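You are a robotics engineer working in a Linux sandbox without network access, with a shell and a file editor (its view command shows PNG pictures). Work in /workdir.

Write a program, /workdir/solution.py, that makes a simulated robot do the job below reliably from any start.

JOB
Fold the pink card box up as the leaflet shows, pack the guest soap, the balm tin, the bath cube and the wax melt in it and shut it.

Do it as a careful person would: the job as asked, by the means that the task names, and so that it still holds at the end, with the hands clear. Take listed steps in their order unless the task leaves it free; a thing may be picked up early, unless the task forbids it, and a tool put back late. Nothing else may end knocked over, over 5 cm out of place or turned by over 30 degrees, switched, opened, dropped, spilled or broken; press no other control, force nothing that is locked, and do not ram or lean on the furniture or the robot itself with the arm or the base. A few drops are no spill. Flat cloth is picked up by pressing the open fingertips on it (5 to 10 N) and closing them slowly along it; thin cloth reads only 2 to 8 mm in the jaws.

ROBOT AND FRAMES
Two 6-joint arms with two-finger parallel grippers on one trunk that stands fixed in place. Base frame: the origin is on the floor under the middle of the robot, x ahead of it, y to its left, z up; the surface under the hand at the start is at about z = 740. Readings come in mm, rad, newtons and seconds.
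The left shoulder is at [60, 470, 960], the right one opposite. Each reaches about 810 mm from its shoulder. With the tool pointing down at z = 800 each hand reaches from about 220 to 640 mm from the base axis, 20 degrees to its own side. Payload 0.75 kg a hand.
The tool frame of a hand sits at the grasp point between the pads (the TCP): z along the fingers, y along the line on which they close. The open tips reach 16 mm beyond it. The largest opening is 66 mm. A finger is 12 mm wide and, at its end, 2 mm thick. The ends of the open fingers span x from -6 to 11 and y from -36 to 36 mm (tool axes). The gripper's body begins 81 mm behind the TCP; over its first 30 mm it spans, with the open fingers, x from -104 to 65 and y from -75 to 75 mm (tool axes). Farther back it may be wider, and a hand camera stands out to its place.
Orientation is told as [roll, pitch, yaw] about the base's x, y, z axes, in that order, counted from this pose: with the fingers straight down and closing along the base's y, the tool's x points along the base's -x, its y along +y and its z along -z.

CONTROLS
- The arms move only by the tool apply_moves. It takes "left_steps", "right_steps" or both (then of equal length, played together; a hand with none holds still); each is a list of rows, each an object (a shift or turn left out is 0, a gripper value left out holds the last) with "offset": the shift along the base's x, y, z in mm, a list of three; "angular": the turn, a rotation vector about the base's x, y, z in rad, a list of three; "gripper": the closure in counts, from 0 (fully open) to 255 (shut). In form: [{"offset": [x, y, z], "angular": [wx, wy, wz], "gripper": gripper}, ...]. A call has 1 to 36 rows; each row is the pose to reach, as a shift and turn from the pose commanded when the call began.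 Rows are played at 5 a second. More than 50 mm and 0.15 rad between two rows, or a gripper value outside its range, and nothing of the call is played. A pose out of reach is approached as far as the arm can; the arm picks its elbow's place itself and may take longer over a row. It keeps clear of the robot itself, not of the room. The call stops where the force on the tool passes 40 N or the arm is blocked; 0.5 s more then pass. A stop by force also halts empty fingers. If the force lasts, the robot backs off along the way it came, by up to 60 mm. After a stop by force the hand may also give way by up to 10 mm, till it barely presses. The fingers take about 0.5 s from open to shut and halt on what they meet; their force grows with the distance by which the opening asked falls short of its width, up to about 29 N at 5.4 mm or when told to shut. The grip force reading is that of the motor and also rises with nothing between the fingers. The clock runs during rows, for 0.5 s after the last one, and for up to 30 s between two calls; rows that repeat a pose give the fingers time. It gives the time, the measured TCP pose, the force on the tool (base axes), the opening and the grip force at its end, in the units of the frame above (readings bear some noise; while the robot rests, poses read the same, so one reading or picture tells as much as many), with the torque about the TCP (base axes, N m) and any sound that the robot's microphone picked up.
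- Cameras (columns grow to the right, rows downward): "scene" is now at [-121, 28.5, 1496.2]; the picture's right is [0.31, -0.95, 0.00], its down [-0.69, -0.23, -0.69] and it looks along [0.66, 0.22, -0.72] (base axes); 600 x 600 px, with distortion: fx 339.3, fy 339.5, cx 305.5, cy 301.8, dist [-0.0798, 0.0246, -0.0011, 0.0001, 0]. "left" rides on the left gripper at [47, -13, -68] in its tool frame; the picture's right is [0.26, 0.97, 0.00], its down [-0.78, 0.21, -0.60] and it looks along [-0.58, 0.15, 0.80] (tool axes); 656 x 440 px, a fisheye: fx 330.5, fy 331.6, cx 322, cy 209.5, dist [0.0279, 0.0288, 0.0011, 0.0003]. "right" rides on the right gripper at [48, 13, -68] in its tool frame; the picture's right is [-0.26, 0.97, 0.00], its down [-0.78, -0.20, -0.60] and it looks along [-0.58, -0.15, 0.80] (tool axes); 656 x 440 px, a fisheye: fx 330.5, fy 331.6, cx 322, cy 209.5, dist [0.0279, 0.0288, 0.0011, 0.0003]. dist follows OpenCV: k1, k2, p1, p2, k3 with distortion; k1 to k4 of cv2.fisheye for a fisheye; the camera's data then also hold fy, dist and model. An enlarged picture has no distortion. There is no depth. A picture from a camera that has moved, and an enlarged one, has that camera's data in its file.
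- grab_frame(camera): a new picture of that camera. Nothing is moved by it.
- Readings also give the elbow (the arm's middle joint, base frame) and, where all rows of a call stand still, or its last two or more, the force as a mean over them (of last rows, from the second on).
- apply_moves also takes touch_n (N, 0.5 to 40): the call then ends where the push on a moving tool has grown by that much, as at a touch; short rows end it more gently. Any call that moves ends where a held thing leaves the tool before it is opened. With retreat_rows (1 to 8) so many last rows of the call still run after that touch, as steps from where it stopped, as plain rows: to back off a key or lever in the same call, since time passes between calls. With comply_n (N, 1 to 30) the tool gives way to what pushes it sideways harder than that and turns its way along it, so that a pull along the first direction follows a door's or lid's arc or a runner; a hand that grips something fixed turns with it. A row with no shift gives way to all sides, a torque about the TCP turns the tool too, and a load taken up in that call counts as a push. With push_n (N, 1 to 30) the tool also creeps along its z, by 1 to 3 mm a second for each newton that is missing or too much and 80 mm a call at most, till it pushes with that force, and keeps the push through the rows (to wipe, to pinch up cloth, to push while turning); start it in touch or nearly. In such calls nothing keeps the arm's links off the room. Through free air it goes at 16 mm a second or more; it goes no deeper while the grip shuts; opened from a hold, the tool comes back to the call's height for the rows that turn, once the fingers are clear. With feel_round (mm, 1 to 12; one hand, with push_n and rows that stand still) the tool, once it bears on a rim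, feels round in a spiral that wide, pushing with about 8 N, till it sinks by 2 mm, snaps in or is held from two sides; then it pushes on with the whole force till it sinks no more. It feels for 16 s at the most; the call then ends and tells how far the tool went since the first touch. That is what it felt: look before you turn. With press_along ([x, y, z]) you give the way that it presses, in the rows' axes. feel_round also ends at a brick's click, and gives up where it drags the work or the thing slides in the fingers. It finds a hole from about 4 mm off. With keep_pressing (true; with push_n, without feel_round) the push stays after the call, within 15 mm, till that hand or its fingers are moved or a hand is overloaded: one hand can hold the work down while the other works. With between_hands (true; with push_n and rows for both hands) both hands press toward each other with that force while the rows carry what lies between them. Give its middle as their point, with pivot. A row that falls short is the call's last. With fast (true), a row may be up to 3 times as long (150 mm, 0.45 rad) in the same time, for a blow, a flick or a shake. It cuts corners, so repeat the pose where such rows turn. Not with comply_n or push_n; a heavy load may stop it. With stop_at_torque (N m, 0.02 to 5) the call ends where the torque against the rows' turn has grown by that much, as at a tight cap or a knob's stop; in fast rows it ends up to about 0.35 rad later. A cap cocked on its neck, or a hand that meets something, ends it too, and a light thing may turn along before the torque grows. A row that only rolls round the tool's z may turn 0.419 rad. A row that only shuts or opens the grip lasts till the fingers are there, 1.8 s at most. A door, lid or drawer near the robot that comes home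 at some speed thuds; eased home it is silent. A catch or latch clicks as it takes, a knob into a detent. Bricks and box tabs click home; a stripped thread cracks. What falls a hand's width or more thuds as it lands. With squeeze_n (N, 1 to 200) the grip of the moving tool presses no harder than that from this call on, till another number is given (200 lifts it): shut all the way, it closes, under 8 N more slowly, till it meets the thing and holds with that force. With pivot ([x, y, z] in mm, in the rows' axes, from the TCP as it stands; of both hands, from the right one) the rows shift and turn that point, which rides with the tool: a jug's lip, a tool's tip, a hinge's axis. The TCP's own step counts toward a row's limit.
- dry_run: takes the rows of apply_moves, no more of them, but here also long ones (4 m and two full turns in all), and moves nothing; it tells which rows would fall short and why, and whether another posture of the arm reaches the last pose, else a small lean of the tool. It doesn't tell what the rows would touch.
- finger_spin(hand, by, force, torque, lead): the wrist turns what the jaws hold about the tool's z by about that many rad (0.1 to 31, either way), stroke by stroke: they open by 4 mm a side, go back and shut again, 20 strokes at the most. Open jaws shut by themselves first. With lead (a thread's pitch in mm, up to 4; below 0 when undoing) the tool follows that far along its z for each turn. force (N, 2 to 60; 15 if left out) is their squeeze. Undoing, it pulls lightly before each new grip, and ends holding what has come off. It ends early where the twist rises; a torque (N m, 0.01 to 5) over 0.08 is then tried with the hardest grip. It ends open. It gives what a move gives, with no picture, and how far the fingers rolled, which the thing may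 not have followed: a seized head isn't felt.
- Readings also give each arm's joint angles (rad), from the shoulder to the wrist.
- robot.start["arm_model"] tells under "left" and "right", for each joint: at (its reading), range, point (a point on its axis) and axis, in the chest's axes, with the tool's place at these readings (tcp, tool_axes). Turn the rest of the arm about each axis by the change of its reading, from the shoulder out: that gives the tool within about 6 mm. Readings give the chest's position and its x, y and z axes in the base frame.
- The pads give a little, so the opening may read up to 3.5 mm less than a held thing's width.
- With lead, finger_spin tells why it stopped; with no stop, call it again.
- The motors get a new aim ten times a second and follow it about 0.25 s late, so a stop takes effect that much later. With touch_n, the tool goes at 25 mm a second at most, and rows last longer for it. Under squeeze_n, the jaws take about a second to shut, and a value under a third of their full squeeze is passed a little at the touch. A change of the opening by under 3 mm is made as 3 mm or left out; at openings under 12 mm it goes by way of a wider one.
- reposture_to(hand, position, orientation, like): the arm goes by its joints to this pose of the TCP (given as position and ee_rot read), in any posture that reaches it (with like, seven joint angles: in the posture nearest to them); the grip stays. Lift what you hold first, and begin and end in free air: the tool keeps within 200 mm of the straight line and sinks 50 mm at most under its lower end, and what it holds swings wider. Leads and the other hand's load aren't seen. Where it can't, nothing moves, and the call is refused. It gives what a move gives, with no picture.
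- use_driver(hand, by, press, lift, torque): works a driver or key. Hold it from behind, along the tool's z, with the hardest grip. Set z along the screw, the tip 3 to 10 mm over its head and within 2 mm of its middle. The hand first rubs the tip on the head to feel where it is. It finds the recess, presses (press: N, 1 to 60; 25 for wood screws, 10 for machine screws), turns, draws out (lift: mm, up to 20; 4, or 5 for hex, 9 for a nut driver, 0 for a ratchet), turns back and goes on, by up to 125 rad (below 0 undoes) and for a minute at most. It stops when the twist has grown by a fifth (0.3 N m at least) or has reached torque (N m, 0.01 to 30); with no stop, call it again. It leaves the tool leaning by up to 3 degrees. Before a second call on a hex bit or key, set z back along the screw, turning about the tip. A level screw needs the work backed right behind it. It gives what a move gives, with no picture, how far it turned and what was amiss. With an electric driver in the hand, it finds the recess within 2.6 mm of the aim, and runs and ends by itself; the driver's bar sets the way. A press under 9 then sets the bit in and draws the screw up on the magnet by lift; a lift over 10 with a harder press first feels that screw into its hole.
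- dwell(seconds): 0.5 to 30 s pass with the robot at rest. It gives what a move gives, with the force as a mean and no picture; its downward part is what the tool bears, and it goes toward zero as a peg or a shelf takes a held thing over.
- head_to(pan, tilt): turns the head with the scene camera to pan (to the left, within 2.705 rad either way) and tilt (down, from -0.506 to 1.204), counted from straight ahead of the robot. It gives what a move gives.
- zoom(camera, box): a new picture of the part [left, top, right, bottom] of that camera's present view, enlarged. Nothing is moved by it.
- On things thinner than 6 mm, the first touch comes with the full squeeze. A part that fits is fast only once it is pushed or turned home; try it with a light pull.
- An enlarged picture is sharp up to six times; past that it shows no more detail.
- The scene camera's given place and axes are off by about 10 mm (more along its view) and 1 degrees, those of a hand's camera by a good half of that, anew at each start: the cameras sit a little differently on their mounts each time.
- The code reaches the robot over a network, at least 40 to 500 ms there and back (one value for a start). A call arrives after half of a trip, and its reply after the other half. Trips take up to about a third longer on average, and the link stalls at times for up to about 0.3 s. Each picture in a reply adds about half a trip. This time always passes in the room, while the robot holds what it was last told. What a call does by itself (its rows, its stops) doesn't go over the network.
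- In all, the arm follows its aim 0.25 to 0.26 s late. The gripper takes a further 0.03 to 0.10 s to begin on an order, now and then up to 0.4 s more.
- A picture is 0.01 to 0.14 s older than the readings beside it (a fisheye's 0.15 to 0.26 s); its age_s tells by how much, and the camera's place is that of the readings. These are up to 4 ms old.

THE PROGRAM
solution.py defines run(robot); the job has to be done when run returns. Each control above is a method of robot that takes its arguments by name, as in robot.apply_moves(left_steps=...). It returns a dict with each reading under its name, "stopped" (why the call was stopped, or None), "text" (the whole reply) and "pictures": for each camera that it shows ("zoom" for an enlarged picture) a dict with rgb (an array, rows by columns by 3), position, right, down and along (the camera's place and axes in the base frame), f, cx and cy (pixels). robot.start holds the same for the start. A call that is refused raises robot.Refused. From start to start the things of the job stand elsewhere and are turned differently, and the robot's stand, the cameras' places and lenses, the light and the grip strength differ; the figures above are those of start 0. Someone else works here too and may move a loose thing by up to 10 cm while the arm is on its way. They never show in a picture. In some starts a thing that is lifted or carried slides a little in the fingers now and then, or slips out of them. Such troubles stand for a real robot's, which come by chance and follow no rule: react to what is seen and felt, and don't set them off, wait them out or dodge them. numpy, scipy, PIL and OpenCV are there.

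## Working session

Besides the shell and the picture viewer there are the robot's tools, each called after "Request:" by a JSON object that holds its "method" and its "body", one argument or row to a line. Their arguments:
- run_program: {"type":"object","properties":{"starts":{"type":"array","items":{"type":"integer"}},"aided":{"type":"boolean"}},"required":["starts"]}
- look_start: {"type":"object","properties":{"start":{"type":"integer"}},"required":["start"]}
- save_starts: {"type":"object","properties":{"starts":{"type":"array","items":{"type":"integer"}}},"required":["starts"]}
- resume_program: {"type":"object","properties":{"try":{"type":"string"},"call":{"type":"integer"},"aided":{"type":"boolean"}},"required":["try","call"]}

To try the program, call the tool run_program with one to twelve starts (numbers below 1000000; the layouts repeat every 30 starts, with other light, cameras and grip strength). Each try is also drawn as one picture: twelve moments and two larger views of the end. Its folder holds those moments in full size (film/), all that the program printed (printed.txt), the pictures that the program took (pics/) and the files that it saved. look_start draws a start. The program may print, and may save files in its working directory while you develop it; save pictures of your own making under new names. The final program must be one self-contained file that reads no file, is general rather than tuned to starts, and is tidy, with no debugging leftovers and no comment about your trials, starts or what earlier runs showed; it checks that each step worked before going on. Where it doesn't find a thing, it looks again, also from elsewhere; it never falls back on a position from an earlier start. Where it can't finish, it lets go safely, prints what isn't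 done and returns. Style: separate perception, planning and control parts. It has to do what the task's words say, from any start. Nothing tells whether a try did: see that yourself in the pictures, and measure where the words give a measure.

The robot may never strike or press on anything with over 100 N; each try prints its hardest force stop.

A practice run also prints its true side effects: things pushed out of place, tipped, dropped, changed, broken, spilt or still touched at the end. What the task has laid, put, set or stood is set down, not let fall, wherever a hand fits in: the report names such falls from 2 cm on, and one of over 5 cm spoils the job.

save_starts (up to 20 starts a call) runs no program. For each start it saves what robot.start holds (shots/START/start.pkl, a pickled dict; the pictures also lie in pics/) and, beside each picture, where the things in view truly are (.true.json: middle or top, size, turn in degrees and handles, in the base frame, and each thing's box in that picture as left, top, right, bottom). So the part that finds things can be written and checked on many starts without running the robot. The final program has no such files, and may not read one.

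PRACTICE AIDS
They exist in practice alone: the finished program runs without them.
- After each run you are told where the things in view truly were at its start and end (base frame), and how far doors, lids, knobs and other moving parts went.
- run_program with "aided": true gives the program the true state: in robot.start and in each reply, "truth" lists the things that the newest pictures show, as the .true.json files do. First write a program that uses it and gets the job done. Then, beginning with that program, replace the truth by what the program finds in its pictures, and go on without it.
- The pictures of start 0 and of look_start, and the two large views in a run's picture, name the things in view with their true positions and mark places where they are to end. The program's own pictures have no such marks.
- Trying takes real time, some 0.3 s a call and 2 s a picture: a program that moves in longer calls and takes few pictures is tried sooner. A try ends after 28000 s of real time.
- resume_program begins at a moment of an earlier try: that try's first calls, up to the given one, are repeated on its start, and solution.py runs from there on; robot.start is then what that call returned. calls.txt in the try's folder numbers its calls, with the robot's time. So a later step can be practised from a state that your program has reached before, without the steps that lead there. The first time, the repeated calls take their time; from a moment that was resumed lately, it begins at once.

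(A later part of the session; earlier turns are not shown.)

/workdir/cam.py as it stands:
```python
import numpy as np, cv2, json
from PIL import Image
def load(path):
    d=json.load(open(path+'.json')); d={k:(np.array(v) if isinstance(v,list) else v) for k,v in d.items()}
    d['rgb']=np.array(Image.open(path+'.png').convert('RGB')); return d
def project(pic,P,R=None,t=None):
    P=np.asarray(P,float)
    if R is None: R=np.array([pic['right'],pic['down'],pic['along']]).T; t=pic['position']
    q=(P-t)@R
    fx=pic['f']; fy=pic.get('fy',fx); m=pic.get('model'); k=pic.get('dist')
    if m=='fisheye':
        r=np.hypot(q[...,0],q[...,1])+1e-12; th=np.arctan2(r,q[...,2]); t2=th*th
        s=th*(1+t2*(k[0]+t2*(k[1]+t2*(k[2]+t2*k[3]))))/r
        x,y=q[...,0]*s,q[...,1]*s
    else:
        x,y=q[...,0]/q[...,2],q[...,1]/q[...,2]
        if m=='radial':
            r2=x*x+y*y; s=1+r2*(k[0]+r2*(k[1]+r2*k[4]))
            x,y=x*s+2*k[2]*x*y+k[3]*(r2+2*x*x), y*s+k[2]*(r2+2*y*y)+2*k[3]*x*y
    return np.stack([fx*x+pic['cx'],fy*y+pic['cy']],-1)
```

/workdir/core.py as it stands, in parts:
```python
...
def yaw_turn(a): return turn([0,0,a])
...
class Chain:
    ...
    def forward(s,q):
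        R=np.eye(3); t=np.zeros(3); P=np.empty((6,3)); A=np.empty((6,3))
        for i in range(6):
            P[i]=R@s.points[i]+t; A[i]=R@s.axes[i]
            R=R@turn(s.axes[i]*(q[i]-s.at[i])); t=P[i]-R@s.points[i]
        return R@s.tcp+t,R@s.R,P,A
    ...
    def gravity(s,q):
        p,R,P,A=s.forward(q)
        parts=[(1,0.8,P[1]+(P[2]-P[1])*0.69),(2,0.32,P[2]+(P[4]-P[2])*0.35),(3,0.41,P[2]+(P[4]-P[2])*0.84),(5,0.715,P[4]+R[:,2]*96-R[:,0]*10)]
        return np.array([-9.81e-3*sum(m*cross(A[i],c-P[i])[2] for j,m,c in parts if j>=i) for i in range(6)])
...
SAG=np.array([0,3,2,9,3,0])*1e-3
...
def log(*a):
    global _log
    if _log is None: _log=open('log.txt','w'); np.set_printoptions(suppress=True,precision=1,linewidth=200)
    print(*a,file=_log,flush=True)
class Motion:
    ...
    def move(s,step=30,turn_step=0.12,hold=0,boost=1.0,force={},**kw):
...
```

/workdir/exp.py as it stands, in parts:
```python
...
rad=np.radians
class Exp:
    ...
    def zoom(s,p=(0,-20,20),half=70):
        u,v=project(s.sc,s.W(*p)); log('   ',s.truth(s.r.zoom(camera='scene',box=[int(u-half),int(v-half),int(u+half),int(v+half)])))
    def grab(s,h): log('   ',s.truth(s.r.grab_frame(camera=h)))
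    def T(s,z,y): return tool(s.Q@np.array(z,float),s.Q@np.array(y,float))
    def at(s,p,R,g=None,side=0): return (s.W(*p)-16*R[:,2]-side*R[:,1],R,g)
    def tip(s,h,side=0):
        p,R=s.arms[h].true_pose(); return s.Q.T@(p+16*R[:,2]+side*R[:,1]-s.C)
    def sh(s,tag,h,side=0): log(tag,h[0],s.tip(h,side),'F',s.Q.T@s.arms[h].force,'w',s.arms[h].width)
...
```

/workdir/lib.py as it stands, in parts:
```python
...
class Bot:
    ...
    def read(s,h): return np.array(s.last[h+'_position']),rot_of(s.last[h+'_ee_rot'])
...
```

```bash
cd /workdir && cat core.py && cat exp.py
```

```text
import numpy as np, cv2
UP=np.array([0.,0.,1.])
DOWNWARD=np.diag([-1.,1.,-1.])
HANDS=('left','right')
def unit(v):
    v=np.asarray(v,float); return v/np.linalg.norm(v)
def turn(v): return cv2.Rodrigues(np.asarray(v,float))[0]
def turn_vector(R):
    w=0.5*np.array([R[2,1]-R[1,2],R[0,2]-R[2,0],R[1,0]-R[0,1]]); s=np.linalg.norm(w)
    a=np.arctan2(s,0.5*(np.trace(R)-1))
    if a>3.0: return cv2.Rodrigues(R)[0].ravel()
    return w*(a/s) if s>1e-12 else w
def yaw_turn(a): return turn([0,0,a])
def cross(a,b): return np.array([a[1]*b[2]-a[2]*b[1],a[2]*b[0]-a[0]*b[2],a[0]*b[1]-a[1]*b[0]])
def tool(z,y):
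    z=unit(z); y=np.asarray(y,float); y=unit(y-z*(y@z)); return np.array([cross(y,z),y,z]).T
JOINTS=[0,1,3,4,5,6]
class Chain:
    def __init__(s,m,chest):
        s.at=np.array(m['at'])[JOINTS]; s.limits=np.array(m['range'])[JOINTS]
        s.points=np.array(m['point'])[JOINTS]+chest; s.axes=np.array([unit(a) for a in np.array(m['axis'])[JOINTS]])
        s.tcp=np.array(m['tcp'])+chest; U,_,V=np.linalg.svd(np.array(m['tool_axes']).T); s.R=U@V
    def forward(s,q):
        R=np.eye(3); t=np.zeros(3); P=np.empty((6,3)); A=np.empty((6,3))
        for i in range(6):
            P[i]=R@s.points[i]+t; A[i]=R@s.axes[i]
            R=R@turn(s.axes[i]*(q[i]-s.at[i])); t=P[i]-R@s.points[i]
        return R@s.tcp+t,R@s.R,P,A
    def inverse(s,p,R,q):
        for _ in range(40):
            p1,R1,P,A=s.forward(q); e=np.r_[p-p1,200*turn_vector(R@R1.T)]
            if np.linalg.norm(e)<0.05: break
            J=np.r_[np.cross(A,p1-P).T,200*A.T]
            d=np.linalg.solve(J.T@J+30*np.eye(6),J.T@e); d*=min(1,0.4/np.abs(d).max())
            q=np.clip(q+d,s.limits[:,0]+.03,s.limits[:,1]-.03)
        return q,np.linalg.norm(e)
    def gravity(s,q):
        p,R,P,A=s.forward(q)
        parts=[(1,0.8,P[1]+(P[2]-P[1])*0.69),(2,0.32,P[2]+(P[4]-P[2])*0.35),(3,0.41,P[2]+(P[4]-P[2])*0.84),(5,0.715,P[4]+R[:,2]*96-R[:,0]*10)]
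        return np.array([-9.81e-3*sum(m*cross(A[i],c-P[i])[2] for j,m,c in parts if j>=i) for i in range(6)])
BASE_PIVOT=np.array([400.,0,800])
LAG=np.array([2.5,10.5,6,1.5,1,4])*1e-3
SAG=np.array([0,3,2,9,3,0])*1e-3
STIFFNESS=np.array([250,265,227,60,120,20.])
class Arm:
    """calib: 0-5 joint offsets (0.01 rad), 6-11 camera mount, 12-17 base"""
    def __init__(s,name,start):
        s.name=name; s.chain=Chain(start['arm_model'][name],np.array([0,0,960.]))
        s.calib=np.zeros(18); s.update(start)
        s.aim=s.q.copy(); s.way=np.zeros(6)
        s.sent=(s.chain.forward(s.q-SAG*s.chain.gravity(s.q))[0],DOWNWARD); s.grip=0
    def update(s,r):
        s.q=np.array(r[s.name+'_joint angles'])[JOINTS]
        rpy=r[s.name+'_ee_rot']; R=turn([0,0,rpy[2]])@turn([0,rpy[1],0])@turn([rpy[0],0,0])@DOWNWARD
        s.q=s.chain.inverse(np.array(r[s.name+'_position']),R,s.q)[0] if abs(s.q[4])>0.2 and s.q[2]>0.3 else s.q
        s.force=np.array(r[s.name+'_contact_force']); s.width=r[s.name+'_width']
    def true_pose(s,q=None,c=None):
        c=s.calib if c is None else c
        p,R=s.chain.forward((s.q if q is None else q)+c[:6]*.01)[:2]; B=turn(c[12:15]*.01)
        return B@(p-BASE_PIVOT)+BASE_PIVOT+c[15:18],B@R
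    def joints_for(s,p,R,q):
        c=s.calib; B=turn(c[12:15]*.01)
        q,e=s.chain.inverse(B.T@(p-c[15:18]-BASE_PIVOT)+BASE_PIVOT,B.T@R,q+c[:6]*.01)
        return q-c[:6]*.01,e
    def wind_up(s,q,force):
        if force is None: return 0
        p,R,P,A=s.chain.forward(q)
        return np.cross(A,p+16*R[:,2]-P)@force*1e-3/STIFFNESS
    def camera(s,pic,q,c=None):
        c=s.calib if c is None else c
        p0,R0=s.chain.forward(q)[:2]; p,R=s.true_pose(q,c)
        axes=np.array([pic['right'],pic['down'],pic['along']]).T
        return R@turn(c[6:9]*.01)@R0.T@axes, p+R@(R0.T@(pic['position']-p0)+c[9:12])
_log=None
def log(*a):
    global _log
    if _log is None: _log=open('log.txt','w'); np.set_printoptions(suppress=True,precision=1,linewidth=200)
    print(*a,file=_log,flush=True)
class Motion:
    def __init__(s,robot):
        s.robot=robot; s.arms={h:Arm(h,robot.start) for h in HANDS}; s.reply=robot.start
    def goal(s,h):
        a=s.arms[h]; return a.true_pose(a.aim)
    def move(s,step=30,turn_step=0.12,hold=0,boost=1.0,force={},**kw):
        paths={h:kw.pop(h) for h in HANDS if h in kw}
        n=max(len(p) for p in paths.values()); poses={h:[] for h in paths}; prev={h:s.goal(h) for h in paths}
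        for i in range(n):
            W={h:paths[h][min(i,len(paths[h])-1)] for h in paths}
            k=max(1,*(int(np.ceil(max(np.linalg.norm(W[h][0]-prev[h][0])/step,np.linalg.norm(turn_vector(W[h][1]@prev[h][1].T))/turn_step))) for h in paths))
            for h in paths:
                p,R=np.asarray(W[h][0],float),W[h][1]; g=W[h][2] if len(W[h])>2 else None
                d=turn_vector(R@prev[h][1].T)
                poses[h]+=[(prev[h][0]+(p-prev[h][0])*j/k,turn(d*j/k)@prev[h][1],g) for j in range(1,k+1)]
                prev[h]=(p,R)
        rows={}
        for h in paths:
            a=s.arms[h]; rows[h]=[]; worst=0; was=a.aim
            for p,R,g in poses[h]:
                q,e=a.joints_for(p,R,a.aim); worst=max(worst,e)
                a.way=np.clip(a.way+(q-a.aim)/0.002,-1,1); a.aim=q
                rows[h].append((*a.chain.forward(q+boost*LAG*a.way-SAG*a.chain.gravity(q)+a.wind_up(q,force.get(h)))[:2],g,q))
            if worst>2: log('  !! reach',h,round(worst,1),a.aim*57.3)
            rows[h]+=[rows[h][-1]]*hold
        return s.play(rows,**kw)
    def play(s,rows,**kw):
        for h in rows:
            pass
        full={h:[] for h in rows}; prev={h:s.arms[h].sent for h in rows}
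        for i in range(len(next(iter(rows.values())))):
            k=max(1,*(int(np.ceil(max(np.linalg.norm(rows[h][i][0]-prev[h][0])/49,np.linalg.norm(turn_vector(rows[h][i][1]@prev[h][1].T))/0.148))) for h in rows))
            for h in rows:
                p,R,g,q=rows[h][i]; d=turn_vector(R@prev[h][1].T)
                full[h]+=[(prev[h][0]+(p-prev[h][0])*j/k,turn(d*j/k)@prev[h][1],g) for j in range(1,k+1)]; prev[h]=(p,R)
        for i in range(0,len(next(iter(full.values()))),36):
            args={}
            for h in full:
                a=s.arms[h]; args[h+'_steps']=[]
                for p,R,g in full[h][i:i+36]:
                    row={'offset':(p-a.sent[0]).tolist(),'angular':turn_vector(R@a.sent[1].T).tolist()}
                    if g is not None: row['gripper']=a.grip=int(g)
                    args[h+'_steps'].append(row)
                a.sent=(p,R)
            s.note(s.robot.apply_moves(**args,**kw))
            if s.reply['stopped']:
                log('  !! STOPPED',s.reply['stopped'])
                for h in full:
                    a=s.arms[h]; a.aim=a.q.copy(); a.way[:]=0; a.sent=a.chain.forward(a.q-SAG*a.chain.gravity(a.q))[:2]
                return False
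        return True
    def note(s,r):
        s.reply=r
        for a in s.arms.values(): a.update(r)
        for l in r['text'].split('\n'):
            if not l.startswith(('left','right','time_s','chest','head pan')): log('  text:',l[:200])
import sys,pickle; sys.path.insert(0,'/workdir')
from core import *
from cam import project
rad=np.radians
class Exp:
    def __init__(s,robot,cal=0):
        s.r=robot; s.m=Motion(robot); s.arms=s.m.arms
        for h,x in pickle.load(open(f'/workdir/tmp/cal_{cal}.pkl','rb')).items(): s.arms[h].calib=x
        s.sc=pickle.load(open(f'/workdir/shots/{cal}/start.pkl','rb'))['pictures']['scene']
        s.ang={}; s.C=np.array([493,-20,740.]); s.Q=yaw_turn(rad(9)); s.truth(robot.start)
    def truth(s,r):
        o=[]
        for t in r.get('truth',[]):
            if 'now' in t:
                s.ang[t['name'][14:]]=t['now']
                if abs(t['now'])>0.3: o.append(f"{t['name'][14:]}={t['now']:.0f}")
            elif t['name']=='pink card box':
                s.C=np.array(t['centre'][:2]+[740.]); s.Q=yaw_turn(rad(t['yaw']+180)); o.append(f"BOX{t['centre']},{(t['yaw']+360)%360-180},t{t['tilt']}")
        return ' '.join(o)
    def W(s,x,y,z=0): return s.C+s.Q@[x,y,z]
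    def zoom(s,p=(0,-20,20),half=70):
        u,v=project(s.sc,s.W(*p)); log('   ',s.truth(s.r.zoom(camera='scene',box=[int(u-half),int(v-half),int(u+half),int(v+half)])))
    def grab(s,h): log('   ',s.truth(s.r.grab_frame(camera=h)))
    def T(s,z,y): return tool(s.Q@np.array(z,float),s.Q@np.array(y,float))
    def at(s,p,R,g=None,side=0): return (s.W(*p)-16*R[:,2]-side*R[:,1],R,g)
    def tip(s,h,side=0):
        p,R=s.arms[h].true_pose(); return s.Q.T@(p+16*R[:,2]+side*R[:,1]-s.C)
    def sh(s,tag,h,side=0): log(tag,h[0],s.tip(h,side),'F',s.Q.T@s.arms[h].force,'w',s.arms[h].width)
    def move(s,**k): return s.m.move(**k)
```

```bash
cd /workdir && cat solution.py && cat mont.py l.sh && ls runs shots | head -60
```

```text
import sys; sys.path.insert(0,'/workdir')
from exp import *
def run(robot):
    e=Exp(robot); at=e.at; ar=e.arms['right']
    rad_dir=unit([0.9,0.4,0])
    for ax in (0,1):
        for deg in (-45,-30,-15,0,15,30,45):
            if ax and not deg: continue
            R=e.T([0,0,-1],[0,1,0]); R=R@turn(np.eye(3)[1-ax]*rad(deg))
            P=lambda z: at((-130,-330,z),R,255)
            e.move(right=[P(25),P(12)],hold=1); z=12
            while z>-10:
                z-=3; e.move(right=[P(z)],hold=1)
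                if e.tip('right')[2]-z>3.5: break
            log('tilt','xy'[ax],deg,'down in tool',R[2]*-100,'z',e.tip('right')[2].round(1),z,ar.force)
            e.move(right=[P(25)])
    RL=e.T([0.1,-0.55,-0.8],[1,0.2,0])
    e.move(left=[at((0,0,80),RL,255),at((0,0,9),RL)],hold=2)
    e.move(left=[at((0,0,8),RL)],force={'left':np.array([0,0,-12])},hold=2); e.grab('left')
    for al,N in((8,2),(8,4),(22,2),(22,4)):
        a=rad(al); RR=e.T([np.sin(a),0,-np.cos(a)],[1,0,0])
        A=lambda x,z,g=0,y=-10: at((x,y,z),RR,g,-33)
        e.move(right=[A(-154,50),A(-154,10),A(-154,0)],hold=2)
        e.move(right=[A(-147,0)],step=2,force={'right':e.Q@[N,0,-1]},hold=2); e.sh(('at',al,N),'right',-33); x,y,z=e.tip('right',-33)
        for k in range(3):
            e.move(right=[A(x+0.2*z,z,0,y) for z in np.arange(1,9)*.5+k*4],force={'right':e.Q@[N,0,1]}); e.sh(k,'right',-33); e.grab('right')
        if e.ang['right side']>5: break
import sys,glob,os
from PIL import Image, ImageDraw
# mont.py RUN [cols] [size] [from] [to] [filter]
run=sys.argv[1]
d=sorted(glob.glob(f'/workdir/runs/{run}*'))[-1] if run!='last' else sorted(glob.glob('/workdir/runs/*'),key=lambda p:(int(os.path.basename(p).split('_')[0]),p))[-1]
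cols=int(sys.argv[2]) if len(sys.argv)>2 else 4; S=int(sys.argv[3]) if len(sys.argv)>3 else 400
fs=[f for f in sorted(glob.glob(d+'/pics/*.png'),key=lambda f:int(os.path.basename(f).split('_')[0])) if not os.path.basename(f).startswith('000')]
if len(sys.argv)>6: fs=[f for f in fs if any(k in os.path.basename(f) for k in sys.argv[6].split(','))]
if len(sys.argv)>5: fs=fs[int(sys.argv[4]):int(sys.argv[5]) or None]
W=Image.new('RGB',(cols*S,((len(fs)+cols-1)//cols)*S))
for i,f in enumerate(fs):
    im=Image.open(f).convert('RGB'); im.thumbnail((S,S),Image.LANCZOS) if max(im.size)>S else None
    ImageDraw.Draw(im).text((3,3),os.path.basename(f)[:-4],fill=(255,255,0))
    W.paste(im,((i%cols)*S,(i//cols)*S))
W.save('/workdir/tmp/a.png'); print(d,len(fs))
d=$(ls -d /workdir/runs/* | sort -t/ -k4 -n | tail -1); echo $d; cat $d/log.txt
runs:
003_start0
004_start0
005_start0
006_start0
007_start0
008_start0
008_start3
009_start0
010_start0
011_start0
012_start0
013_start0

shots:
0
1
10
11
12
13
14
15
16
17
18
19
2
20
21
22
23
24
25
26
27
28
29
3
4
5
6
7
8
9
```

View /workdir/start0/pics/000_scene.png

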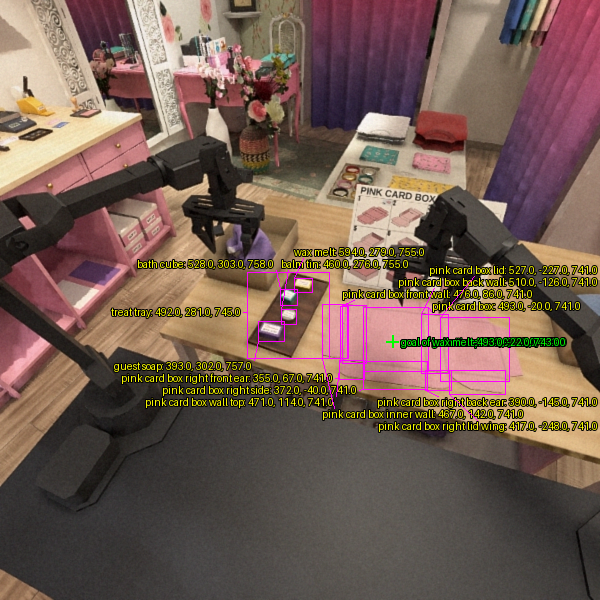

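```bash
cd /workdir && python3 - <<'E'
import re
s=open('core.py').read()
s=s.replace("a.sent=a.chain.forward(a.q-SAG*a.chain.gravity(a.q))[:2]\n                return False","a.sent=a.chain.forward(a.q)[:2]\n                return False")
s=s.replace("if worst>2: log('  !! reach',h,round(worst,1),a.aim*57.3)","if worst>2: log('  !! reach',h,round(worst,1),a.aim*57.3)\n            if worst>15: raise RuntimeError('reach')")
s=s.replace("('left','right','time_s','chest','head pan')","('left','right','time_s','chest','head pan','stops so far')")
open('core.py','w').write(s)
E
cat > solution.py <<'E'
import sys; sys.path.insert(0,'/workdir')
from exp import *
def run(robot):
    e=Exp(robot); at=e.at
    RL=e.T([0.1,-0.55,-0.8],[1,0.2,0])
    e.move(left=[at((20,0,80),RL,255),at((20,0,9),RL)],hold=2)
    e.move(left=[at((20,0,8),RL)],force={'left':np.array([0,0,-20])},hold=2); e.grab('left'); e.sh('hold','left')
    a=rad(20); RR=e.T([np.sin(a),0,-np.cos(a)],[1,0,0])
    A=lambda x,z,g=0,y=-10: at((x,y,z),RR,g,-33)
    for N in (3,8,14):
        e.move(right=[A(-156,50),A(-156,10),A(-156,0)],hold=2)
        e.move(right=[A(-148,0)],step=2,force={'right':e.Q@[N,0,-1]},hold=2); e.sh(('at',N),'right',-33); x,y,z=e.tip('right',-33); e.grab('right')
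        for k in range(4):
            e.move(right=[A(x+z*z/100,z,0,y) for z in np.arange(1,9)*.5+k*4],force={'right':e.Q@[N,0,2]}); e.sh(k,'right',-33); e.grab('right')
            if e.tip('right',-33)[2]>6 and e.ang['right side']<3: break
        if e.ang['right side']>8: break
        e.move(right=[A(-140,40)])
    e.zoom()
E
```

```text
(no output)
```

Request:
{"method": "run_program", "body": {
  "starts": [0],
  "aided": true
}}

```text
start 0: the program ran to its end; ended at 40 s after 26 calls; force stops 0; side effects: treat box is still touched; picture: runs/014_start0/film.png
truly, at the start (base frame, mm): pink card box middle [493.0, -20.0, 741.0], turned -171.0 degrees; guest soap middle [393.0, 302.0, 757.0], turned -89.0 degrees; pink card box inside top [493.0, -22.0, 743.0], turned -171.0 degrees; balm tin middle [460.0, 276.0, 755.0], turned -93.0 degrees; bath cube middle [528.0, 303.0, 758.0], turned -100.0 degrees; wax melt middle [594.0, 279.0, 755.0], turned -87.0 degrees; pink card box right side middle [372.0, -40.0, 741.0], turned to 0.0 degrees (shut 90.0, open 0.0); pink card box right front ear middle [355.0, 67.0, 741.0], turned to -0.0 degrees (shut 90.0, open 0.0); pink card box right back ear middle [390.0, -145.0, 741.0], turned to 0.0 degrees (shut 90.0, open 0.0); pink card box front wall middle [476.0, 86.0, 741.0], turned to -0.0 degrees (shut 90.0, open 0.0); pink card box back wall middle [510.0, -126.0, 741.0], turned to -0.0 degrees (shut 90.0, open 0.0); pink card box wall top middle [471.0, 114.0, 741.0], turned to -0.0 degrees (shut 90.0, open 0.0); treat tray middle [492.0, 281.0, 745.0], turned -93.0 degrees; pink card box inner wall middle [467.0, 142.0, 741.0], turned to -0.0 degrees (shut 90.0, open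 0.0); pink card box right lid wing middle [417.0, -248.0, 741.0], turned to 0.0 degrees (shut 90.0, open 0.0); pink card box lid middle [527.0, -227.0, 741.0], turned to 0.0 degrees (shut 90.0, open 0.0)
truly, at the end (base frame, mm): pink card box middle [493.0, -20.0, 741.0], turned -171.0 degrees; guest soap middle [393.0, 302.0, 757.0], turned -89.0 degrees; pink card box inside top [494.0, -22.0, 743.0], turned -171.0 degrees; balm tin middle [460.0, 276.0, 755.0], turned -93.0 degrees; bath cube middle [528.0, 303.0, 758.0], turned -100.0 degrees; pink card box right side middle [373.0, -40.0, 742.0], turned to 0.6 degrees (shut 90.0, open 0.0); pink card box front wall middle [476.0, 86.0, 741.0], turned to 0.0 degrees (shut 90.0, open 0.0); pink card box left side middle [614.0, -1.0, 741.0], turned to 0.0 degrees (shut 90.0, open 0.0); pink card box right back ear middle [390.0, -145.0, 742.0], turned to 0.0 degrees (shut 90.0, open 0.0); pink card box back wall middle [511.0, -126.0, 741.0], turned to 0.0 degrees (shut 90.0, open 0.0); pink card box wall top middle [472.0, 114.0, 742.0], turned to -0.0 degrees (shut 90.0, open 0.0); pink card box right front ear middle [356.0, 66.0, 742.0], turned to -0.0 degrees (shut 90.0, open 0.0); pink card box left front ear middle [597.0, 105.0, 742.0], turned to 0.0 degrees (shut 90.0, open 0.0); pink card box left back ear middle [631.0, -106.0, 742.0], turned to 0.0 degrees (shut 90.0, open 0.0); pink card box inner wall middle [467.0, 142.0, 742.0], turned to -0.0 degrees (shut 90.0, open 0.0); pink card box right lid wing middle [417.0, -248.0, 742.0], turned to -0.0 degrees (shut 90.0, open 0.0)
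truly, parts that move: pink card box right side turns from 90 (shut) to 0 (open) degrees: 0 at the start, 0 to 2.1 on the way, 0.6 at the end; pink card box right front ear turns from 90 (shut) to 0 (open) degrees: -0 at the start, -0 to -0 on the way, -0 at the end; pink card box right back ear turns from 90 (shut) to 0 (open) degrees: 0 at the start, 0 to 0 on the way, 0 at the end; pink card box front wall turns from 90 (shut) to 0 (open) degrees: -0 at the start, -0 to -0 on the way, 0 at the end; pink card box back wall turns from 90 (shut) to 0 (open) degrees: -0 at the start, -0 to -0 on the way, 0 at the end; pink card box wall top turns from 90 (shut) to 0 (open) degrees: -0 at the start, -0 to -0 on the way, -0 at the end; pink card box inner wall turns from 90 (shut) to 0 (open) degrees: -0 at the start, -0 to -0 on the way, -0 at the end; pink card box right lid wing turns from 90 (shut) to 0 (open) degrees: 0 at the start, 0 to 0 on the way, -0 at the end
```

```bash
cd /workdir && sh l.sh
```

```text
/workdir/runs/014_start0
    BOX[493.0, -20.0, 741.0],9.0,t0
hold l [21.  -0.8  8. ] F [-7.4  8.8 21.3] w 0.0
('at', 3) r [-147.2  -10.4   -0.3] F [-8.4 -8.1  3.5] w 66.0
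    BOX[493.0, -20.0, 741.0],9.0,t0
0 r [-146.8  -10.3    1. ] F [ 2.8  4.9 -6.6] w 66.0
    BOX[493.0, -20.0, 741.0],9.0,t0 right side=2
1 r [-143.9   -8.6    8.3] F [ 2.   3.1 -4.4] w 66.0
    BOX[493.0, -20.0, 741.0],9.0,t0 right side=1
('at', 8) r [-146.8  -11.7   -0.4] F [-12.4 -11.2   6.8] w 66.0
    BOX[493.0, -20.0, 741.0],9.0,t0
0 r [-146.9  -11.7    1.2] F [-4.   1.3 -7.5] w 66.0
    BOX[493.0, -20.0, 741.0],9.0,t0 right side=2
1 r [-136.5  -13.4   10.2] F [-0.3  0.4 -5.5] w 66.0
    BOX[493.0, -20.0, 741.0],9.0,t0 right side=1
('at', 14) r [-132.5  -12.7    5.8] F [-7.6 -6.5  2.7] w 66.0
    BOX[493.0, -20.0, 741.0],9.0,t0 right side=1
0 r [-113.1  -14.8   14. ] F [ 0.6  1.3 -3.5] w 66.0
    BOX[493.0, -20.0, 741.0],9.0,t0 right side=1
    BOX[493.0, -20.0, 741.0],9.0,t0 right side=1
```

```bash
cd /workdir && cat > solution.py <<'E'
import sys; sys.path.insert(0,'/workdir')
from exp import *
def run(robot):
    e=Exp(robot); at=e.at
    RL=e.T([0.1,-0.55,-0.8],[1,0.2,0])
    e.move(left=[at((20,0,80),RL,255),at((20,0,9),RL)],hold=2)
    e.move(left=[at((20,0,8),RL)],force={'left':np.array([0,0,-20])},hold=2); e.grab('left'); e.sh('hold','left')
    for al,N in ((5,4),(5,10),(5,16),(11,4),(11,10)):
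        a=rad(al); RR=e.T([np.sin(a),0,-np.cos(a)],[1,0,0])
        A=lambda x,z,g=0,y=-10: at((x,y,z),RR,g,-33)
        e.move(right=[A(-156,50),A(-156,10),A(-156,0)],hold=2)
        e.move(right=[A(-148,0)],step=2,force={'right':e.Q@[N,0,-2]},hold=2); e.sh(('at',al,N),'right',-33); x,y,z=e.tip('right',-33); e.grab('right')
        for k in range(4):
            e.move(right=[A(x+z*z/100,z,0,y) for z in np.arange(1,9)*.5+k*4],force={'right':e.Q@[N,0,2]}); e.sh(k,'right',-33); e.grab('right')
            if e.tip('right',-33)[2]>6 and e.ang['right side']<3: break
        if e.ang['right side']>8: break
        e.move(right=[A(-140,40)])
    e.zoom()
E
```

```text
(no output)
```

Request:
{"method": "run_program", "body": {
  "starts": [0],
  "aided": true
}}

```text
start 0: the program ran to its end; ended at 72 s after 50 calls; force stops 0; side effects: treat box is still touched; picture: runs/015_start0/film.png
truly, at the start (base frame, mm): pink card box middle [493.0, -20.0, 741.0], turned -171.0 degrees; guest soap middle [393.0, 302.0, 757.0], turned -89.0 degrees; pink card box inside top [493.0, -22.0, 743.0], turned -171.0 degrees; balm tin middle [460.0, 276.0, 755.0], turned -93.0 degrees; bath cube middle [528.0, 303.0, 758.0], turned -100.0 degrees; wax melt middle [594.0, 279.0, 755.0], turned -87.0 degrees; pink card box right side middle [372.0, -40.0, 741.0], turned to 0.0 degrees (shut 90.0, open 0.0); pink card box right front ear middle [355.0, 67.0, 741.0], turned to -0.0 degrees (shut 90.0, open 0.0); pink card box right back ear middle [390.0, -145.0, 741.0], turned to 0.0 degrees (shut 90.0, open 0.0); pink card box front wall middle [476.0, 86.0, 741.0], turned to -0.0 degrees (shut 90.0, open 0.0); pink card box back wall middle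 [510.0, -126.0, 741.0], turned to -0.0 degrees (shut 90.0, open 0.0); pink card box wall top middle [471.0, 114.0, 741.0], turned to -0.0 degrees (shut 90.0, open 0.0); treat tray middle [492.0, 281.0, 745.0], turned -93.0 degrees; pink card box inner wall middle [467.0, 142.0, 741.0], turned to -0.0 degrees (shut 90.0, open 0.0); pink card box right lid wing middle [417.0, -248.0, 741.0], turned to 0.0 degrees (shut 90.0, open 0.0); pink card box lid middle [527.0, -227.0, 741.0], turned to 0.0 degrees (shut 90.0, open 0.0)
truly, at the end (base frame, mm): pink card box middle [499.0, -17.0, 741.0], turned -172.0 degrees; guest soap middle [393.0, 302.0, 757.0], turned -89.0 degrees; pink card box inside top [499.0, -19.0, 743.0], turned -172.0 degrees; balm tin middle [460.0, 276.0, 755.0], turned -93.0 degrees; bath cube middle [528.0, 303.0, 758.0], turned -100.0 degrees; pink card box right side middle [378.0, -35.0, 741.0], turned to 0.0 degrees (shut 90.0, open 0.0); pink card box front wall middle [483.0, 89.0, 742.0], turned to 0.3 degrees (shut 90.0, open 0.0); pink card box left side middle [620.0, 0.0, 742.0], turned to 0.1 degrees (shut 90.0, open 0.0); pink card box right back ear middle [394.0, -141.0, 742.0], turned to 0.0 degrees (shut 90.0, open 0.0); pink card box back wall middle [514.0, -124.0, 741.0], turned to 0.0 degrees (shut 90.0, open 0.0); pink card box wall top middle [479.0, 117.0, 742.0], turned to -0.0 degrees (shut 90.0, open 0.0); pink card box right front ear middle [362.0, 71.0, 742.0], turned to 0.0 degrees (shut 90.0, open 0.0); pink card box left front ear middle [604.0, 107.0, 742.0], turned to 0.1 degrees (shut 90.0, open 0.0); pink card box left back ear middle [635.0, -105.0, 742.0], turned to 0.0 degrees (shut 90.0, open 0.0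); pink card box inner wall middle [475.0, 145.0, 742.0], turned to -0.0 degrees (shut 90.0, open 0.0); pink card box right lid wing middle [419.0, -244.0, 742.0], turned to -0.0 degrees (shut 90.0, open 0.0)
truly, parts that move: pink card box right side turns from 90 (shut) to 0 (open) degrees: 0 at the start, 0 to 8.3 on the way, 0 at the end; pink card box right front ear turns from 90 (shut) to 0 (open) degrees: -0 at the start, -0 to 0.1 on the way, 0 at the end; pink card box right back ear turns from 90 (shut) to 0 (open) degrees: 0 at the start, 0 to 0 on the way, 0 at the end; pink card box front wall turns from 90 (shut) to 0 (open) degrees: -0 at the start, -0 to 0.3 on the way, 0.3 at the end; pink card box back wall turns from 90 (shut) to 0 (open) degrees: -0 at the start, -0 to -0 on the way, 0 at the end; pink card box wall top turns from 90 (shut) to 0 (open) degrees: -0 at the start, -0 to -0 on the way, -0 at the end; pink card box inner wall turns from 90 (shut) to 0 (open) degrees: -0 at the start, -0 to -0 on the way, -0 at the end; pink card box right lid wing turns from 90 (shut) to 0 (open) degrees: 0 at the start, 0 to 0 on the way, -0 at the end
```

```bash
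cd /workdir && sh l.sh
```

```text
/workdir/runs/015_start0
    BOX[493.0, -20.0, 741.0],9.0,t0
hold l [21.  -0.8  8. ] F [-7.4  8.8 21.3] w 0.0
('at', 5, 4) r [-147.3  -10.3   -1. ] F [-11.   -9.2   4.4] w 66.0
    BOX[493.0, -20.0, 741.0],9.0,t0
0 r [-147.1  -10.2    0.9] F [-1.8 -0.3 -6.8] w 66.0
    BOX[493.0, -20.0, 741.0],9.0,t0 right side=2
1 r [-142.3  -11.2    7.5] F [-0.8  1.2 -6.3] w 66.0
    BOX[493.0, -20.0, 741.0],9.0,t0 right side=1
('at', 5, 10) r [-146.7  -11.9   -0.5] F [-16.2 -11.9   5.3] w 66.0
    BOX[493.0, -20.0, 741.0],9.0,t0
0 r [-146.9  -12.     1.6] F [ 0.9  6.3 -5.5] w 66.0
    BOX[493.0, -20.0, 741.0],9.0,t0 right side=2
1 r [-146.5  -11.9    3.7] F [-6.1 -2.1 -7.3] w 66.0
    BOX[493.0, -20.0, 741.0],9.0,t0 right side=5
2 r [-146.1  -11.6    7. ] F [-6.3 -0.5 -8. ] w 66.0
    BOX[494.0, -20.0, 741.0],9.0,t0 right side=8
3 r [-129.9  -15.3   18.9] F [ 0.   0.1 -5.3] w 66.0
    BOX[494.0, -20.0, 741.0],9.0,t0
('at', 5, 16) r [-146.4   -9.     0.4] F [-19.9 -12.7   3.8] w 66.0
    BOX[494.0, -20.0, 741.0],9.0,t0
0 r [-143.7   -5.9    4.7] F [-5.7  1.9 -5.3] w 66.0
    BOX[497.0, -19.0, 741.0],9.0,t0 right side=3
1 r [-140.1   -5.2   10.9] F [-2.6  3.2 -6.9] w 64.4
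    BOX[499.0, -17.0, 741.0],8.0,t0
('at', 11, 4) r [-148.    -9.6   -0.8] F [-10.3  -8.9   4.7] w 66.0
    BOX[499.0, -17.0, 741.0],8.0,t0
0 r [-147.7   -9.4    1.3] F [-0.3  1.8 -6.5] w 66.0
    BOX[499.0, -17.0, 741.0],8.0,t0 right side=2
1 r [-142.2  -10.5    8.8] F [-0.7 -0.9 -5.9] w 66.0
    BOX[499.0, -17.0, 741.0],8.0,t0 right side=1
('at', 11, 10) r [-147.5  -11.    -0.7] F [-15.7 -11.5   6.2] w 66.0
    BOX[499.0, -17.0, 741.0],8.0,t0
0 r [-147.4  -10.7    0.3] F [-3.6  0.3 -7.6] w 66.0
    BOX[499.0, -17.0, 741.0],8.0,t0 right side=1
1 r [-147.3  -10.6    4.2] F [-2.1  1.3 -8.2] w 66.0
    BOX[499.0, -17.0, 741.0],8.0,t0 right side=5
2 r [-140.5  -10.2   13. ] F [-0.9  1.7 -5.6] w 66.0
    BOX[499.0, -17.0, 741.0],8.0,t0
    BOX[499.0, -17.0, 741.0],8.0,t0
```

```bash
cd /workdir && cat > solution.py <<'E'
import sys; sys.path.insert(0,'/workdir')
from exp import *
def run(robot):
    e=Exp(robot); at=e.at
    RL=e.T([0.1,-0.55,-0.8],[1,0.2,0]); RR=e.T([0.1,0.3,-0.9],[1,-0.2,0])
    F={'left':np.array([0,0,-6]),'right':np.array([0,0,-6])}
    e.move(left=[at((20,40,80),RL,255),at((20,40,8),RL)],right=[at((0,-200,80),RR,255),at((0,-200,5),RR)],hold=1)
    e.move(left=[at((20,40,8),RL)],right=[at((0,-200,5),RR)],force=F,hold=1)
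    sh=lambda w,d:(w[0]+d,)+w[1:]
    D=np.array([-85,0,0.]); Rz=yaw_turn(rad(-9)); 
    def dr(p,R):
        w=at(p,R); return (e.C+D+Rz@(w[0]-e.C),Rz@R)
    e.move(left=[dr((20,40,8),RL)],right=[dr((0,-200,5),RR)],force=F,step=8,hold=1)
    l,r=dr((20,40,50),RL),dr((0,-200,80),RR)
    e.move(left=[l],right=[r]); e.zoom(half=140)
    RL=e.T([0.1,-0.55,-0.8],[1,0.2,0])
    e.move(left=[at((-30,0,30),RL),at((-30,0,8),RL)],hold=1)
    e.move(left=[at((-30,0,8),RL)],force={'left':np.array([0,0,-15])},hold=1); e.grab('left')
    a=rad(22); RR=e.T([np.sin(a),0,-np.cos(a)],[1,0,0])
    A=lambda x,z,g=0,y=-10: at((x,y,z),RR,g,-33)
    e.move(right=[A(-165,80),A(-165,-14),A(-146,-14)],hold=1); e.sh('under','right',-33); e.grab('right')
    for z in (-8,-2,4,10,16):
        e.move(right=[A(-145+max(z,0)*.5,z)],step=2,hold=1); e.sh(z,'right',-33); e.grab('right')
    e.zoom(half=100)
E
```

```text
(no output)
```

Request:
{"method": "run_program", "body": {
  "starts": [0],
  "aided": true
}}

```text
start 0: the program crashed; ended at 14 s after 8 calls; force stops 0; side effects: treat box is still touched; picture: runs/016_start0/film.png
truly, at the start (base frame, mm): pink card box middle [493.0, -20.0, 741.0], turned -171.0 degrees; guest soap middle [393.0, 302.0, 757.0], turned -89.0 degrees; pink card box inside top [493.0, -22.0, 743.0], turned -171.0 degrees; balm tin middle [460.0, 276.0, 755.0], turned -93.0 degrees; bath cube middle [528.0, 303.0, 758.0], turned -100.0 degrees; wax melt middle [594.0, 279.0, 755.0], turned -87.0 degrees; pink card box right side middle [372.0, -40.0, 741.0], turned to 0.0 degrees (shut 90.0, open 0.0); pink card box right front ear middle [355.0, 67.0, 741.0], turned to -0.0 degrees (shut 90.0, open 0.0); pink card box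 right back ear middle [390.0, -145.0, 741.0], turned to 0.0 degrees (shut 90.0, open 0.0); pink card box front wall middle [476.0, 86.0, 741.0], turned to -0.0 degrees (shut 90.0, open 0.0); pink card box back wall middle [510.0, -126.0, 741.0], turned to -0.0 degrees (shut 90.0, open 0.0); pink card box wall top middle [471.0, 114.0, 741.0], turned to -0.0 degrees (shut 90.0, open 0.0); treat tray middle [492.0, 281.0, 745.0], turned -93.0 degrees; pink card box inner wall middle [467.0, 142.0, 741.0], turned to -0.0 degrees (shut 90.0, open 0.0); pink card box right lid wing middle [417.0, -248.0, 741.0], turned to 0.0 degrees (shut 90.0, open 0.0); pink card box lid middle [527.0, -227.0, 741.0], turned to 0.0 degrees (shut 90.0, open 0.0)
truly, at the end (base frame, mm): pink card box middle [434.0, -20.0, 741.0], turned -176.0 degrees; guest soap middle [393.0, 302.0, 757.0], turned -89.0 degrees; pink card box inside top [434.0, -21.0, 743.0], turned -176.0 degrees; balm tin middle [460.0, 276.0, 755.0], turned -93.0 degrees; bath cube middle [528.0, 303.0, 758.0], turned -100.0 degrees; wax melt middle [594.0, 279.0, 755.0], turned -87.0 degrees; pink card box right side middle [312.0, -28.0, 742.0], turned to 0.2 degrees (shut 90.0, open 0.0); pink card box lid middle [448.0, -229.0, 742.0], turned to -0.0 degrees (shut 90.0, open 0.0); pink card box front wall middle [427.0, 87.0, 742.0], turned to 0.0 degrees (shut 90.0, open 0.0); pink card box right lid wing middle [337.0, -239.0, 742.0], turned to 0.2 degrees (shut 90.0, open 0.0); pink card box back wall middle [441.0, -127.0, 741.0], turned to 0.0 degrees (shut 90.0, open 0.0); pink card box wall top middle [425.0, 116.0, 742.0], turned to -0.0 degrees (shut 90.0, open 0.0); pink card box right front ear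 middle [305.0, 79.0, 742.0], turned to 0.0 degrees (shut 90.0, open 0.0); pink card box lid flap middle [455.0, -326.0, 742.0], turned to 0.1 degrees (shut 90.0, open 0.0); pink card box right back ear middle [319.0, -135.0, 742.0], turned to 0.1 degrees (shut 90.0, open 0.0); pink card box left side middle [556.0, -11.0, 742.0], turned to 0.0 degrees (shut 90.0, open 0.0)
truly, parts that move: pink card box right side turns from 90 (shut) to 0 (open) degrees: 0 at the start, 0 to 0.2 on the way, 0.2 at the end; pink card box right front ear turns from 90 (shut) to 0 (open) degrees: -0 at the start, -0 to -0 on the way, 0 at the end; pink card box right back ear turns from 90 (shut) to 0 (open) degrees: 0 at the start, 0 to 0.1 on the way, 0.1 at the end; pink card box front wall turns from 90 (shut) to 0 (open) degrees: -0 at the start, -0 to -0 on the way, 0 at the end; pink card box back wall turns from 90 (shut) to 0 (open) degrees: -0 at the start, -0 to -0 on the way, 0 at the end; pink card box wall top turns from 90 (shut) to 0 (open) degrees: -0 at the start, -0 to -0 on the way, -0 at the end; pink card box inner wall turns from 90 (shut) to 0 (open) degrees: -0 at the start, -0 to -0 on the way, -0 at the end; pink card box right lid wing turns from 90 (shut) to 0 (open) degrees: 0 at the start, 0 to 0.2 on the way, 0.2 at the end
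Traceback (most recent call last):
  File "solution.py", line 21, in run
    e.move(right=[A(-165,80),A(-165,-14),A(-146,-14)],hold=1); e.sh('under','right',-33); e.grab('right')
    ~~~~~~^^^^^^^^^^^^^^^^^^^^^^^^^^^^^^^^^^^^^^^^^^^^^^^^^^^
  File "/workdir/exp.py", line 29, in move
    def move(s,**k): return s.m.move(**k)
                            ~~~~~~~~^^^^^
  File "/workdir/core.py", line 103, in move
    if worst>15: raise RuntimeError('reach')
                 ^^^^^^^^^^^^^^^^^^^^^^^^^^^
RuntimeError: reach
```

```bash
cd /workdir && sh l.sh && python3 mont.py last 3 500
```

```text
/workdir/runs/016_start0
    BOX[433.0, -19.0, 742.0],4.0,t0
    BOX[434.0, -20.0, 741.0],4.0,t0
  !! reach right 21.2 [ 66.9  41.2  92.7 -29.9  39.4 173.6]
/workdir/runs/016_start0 2
```

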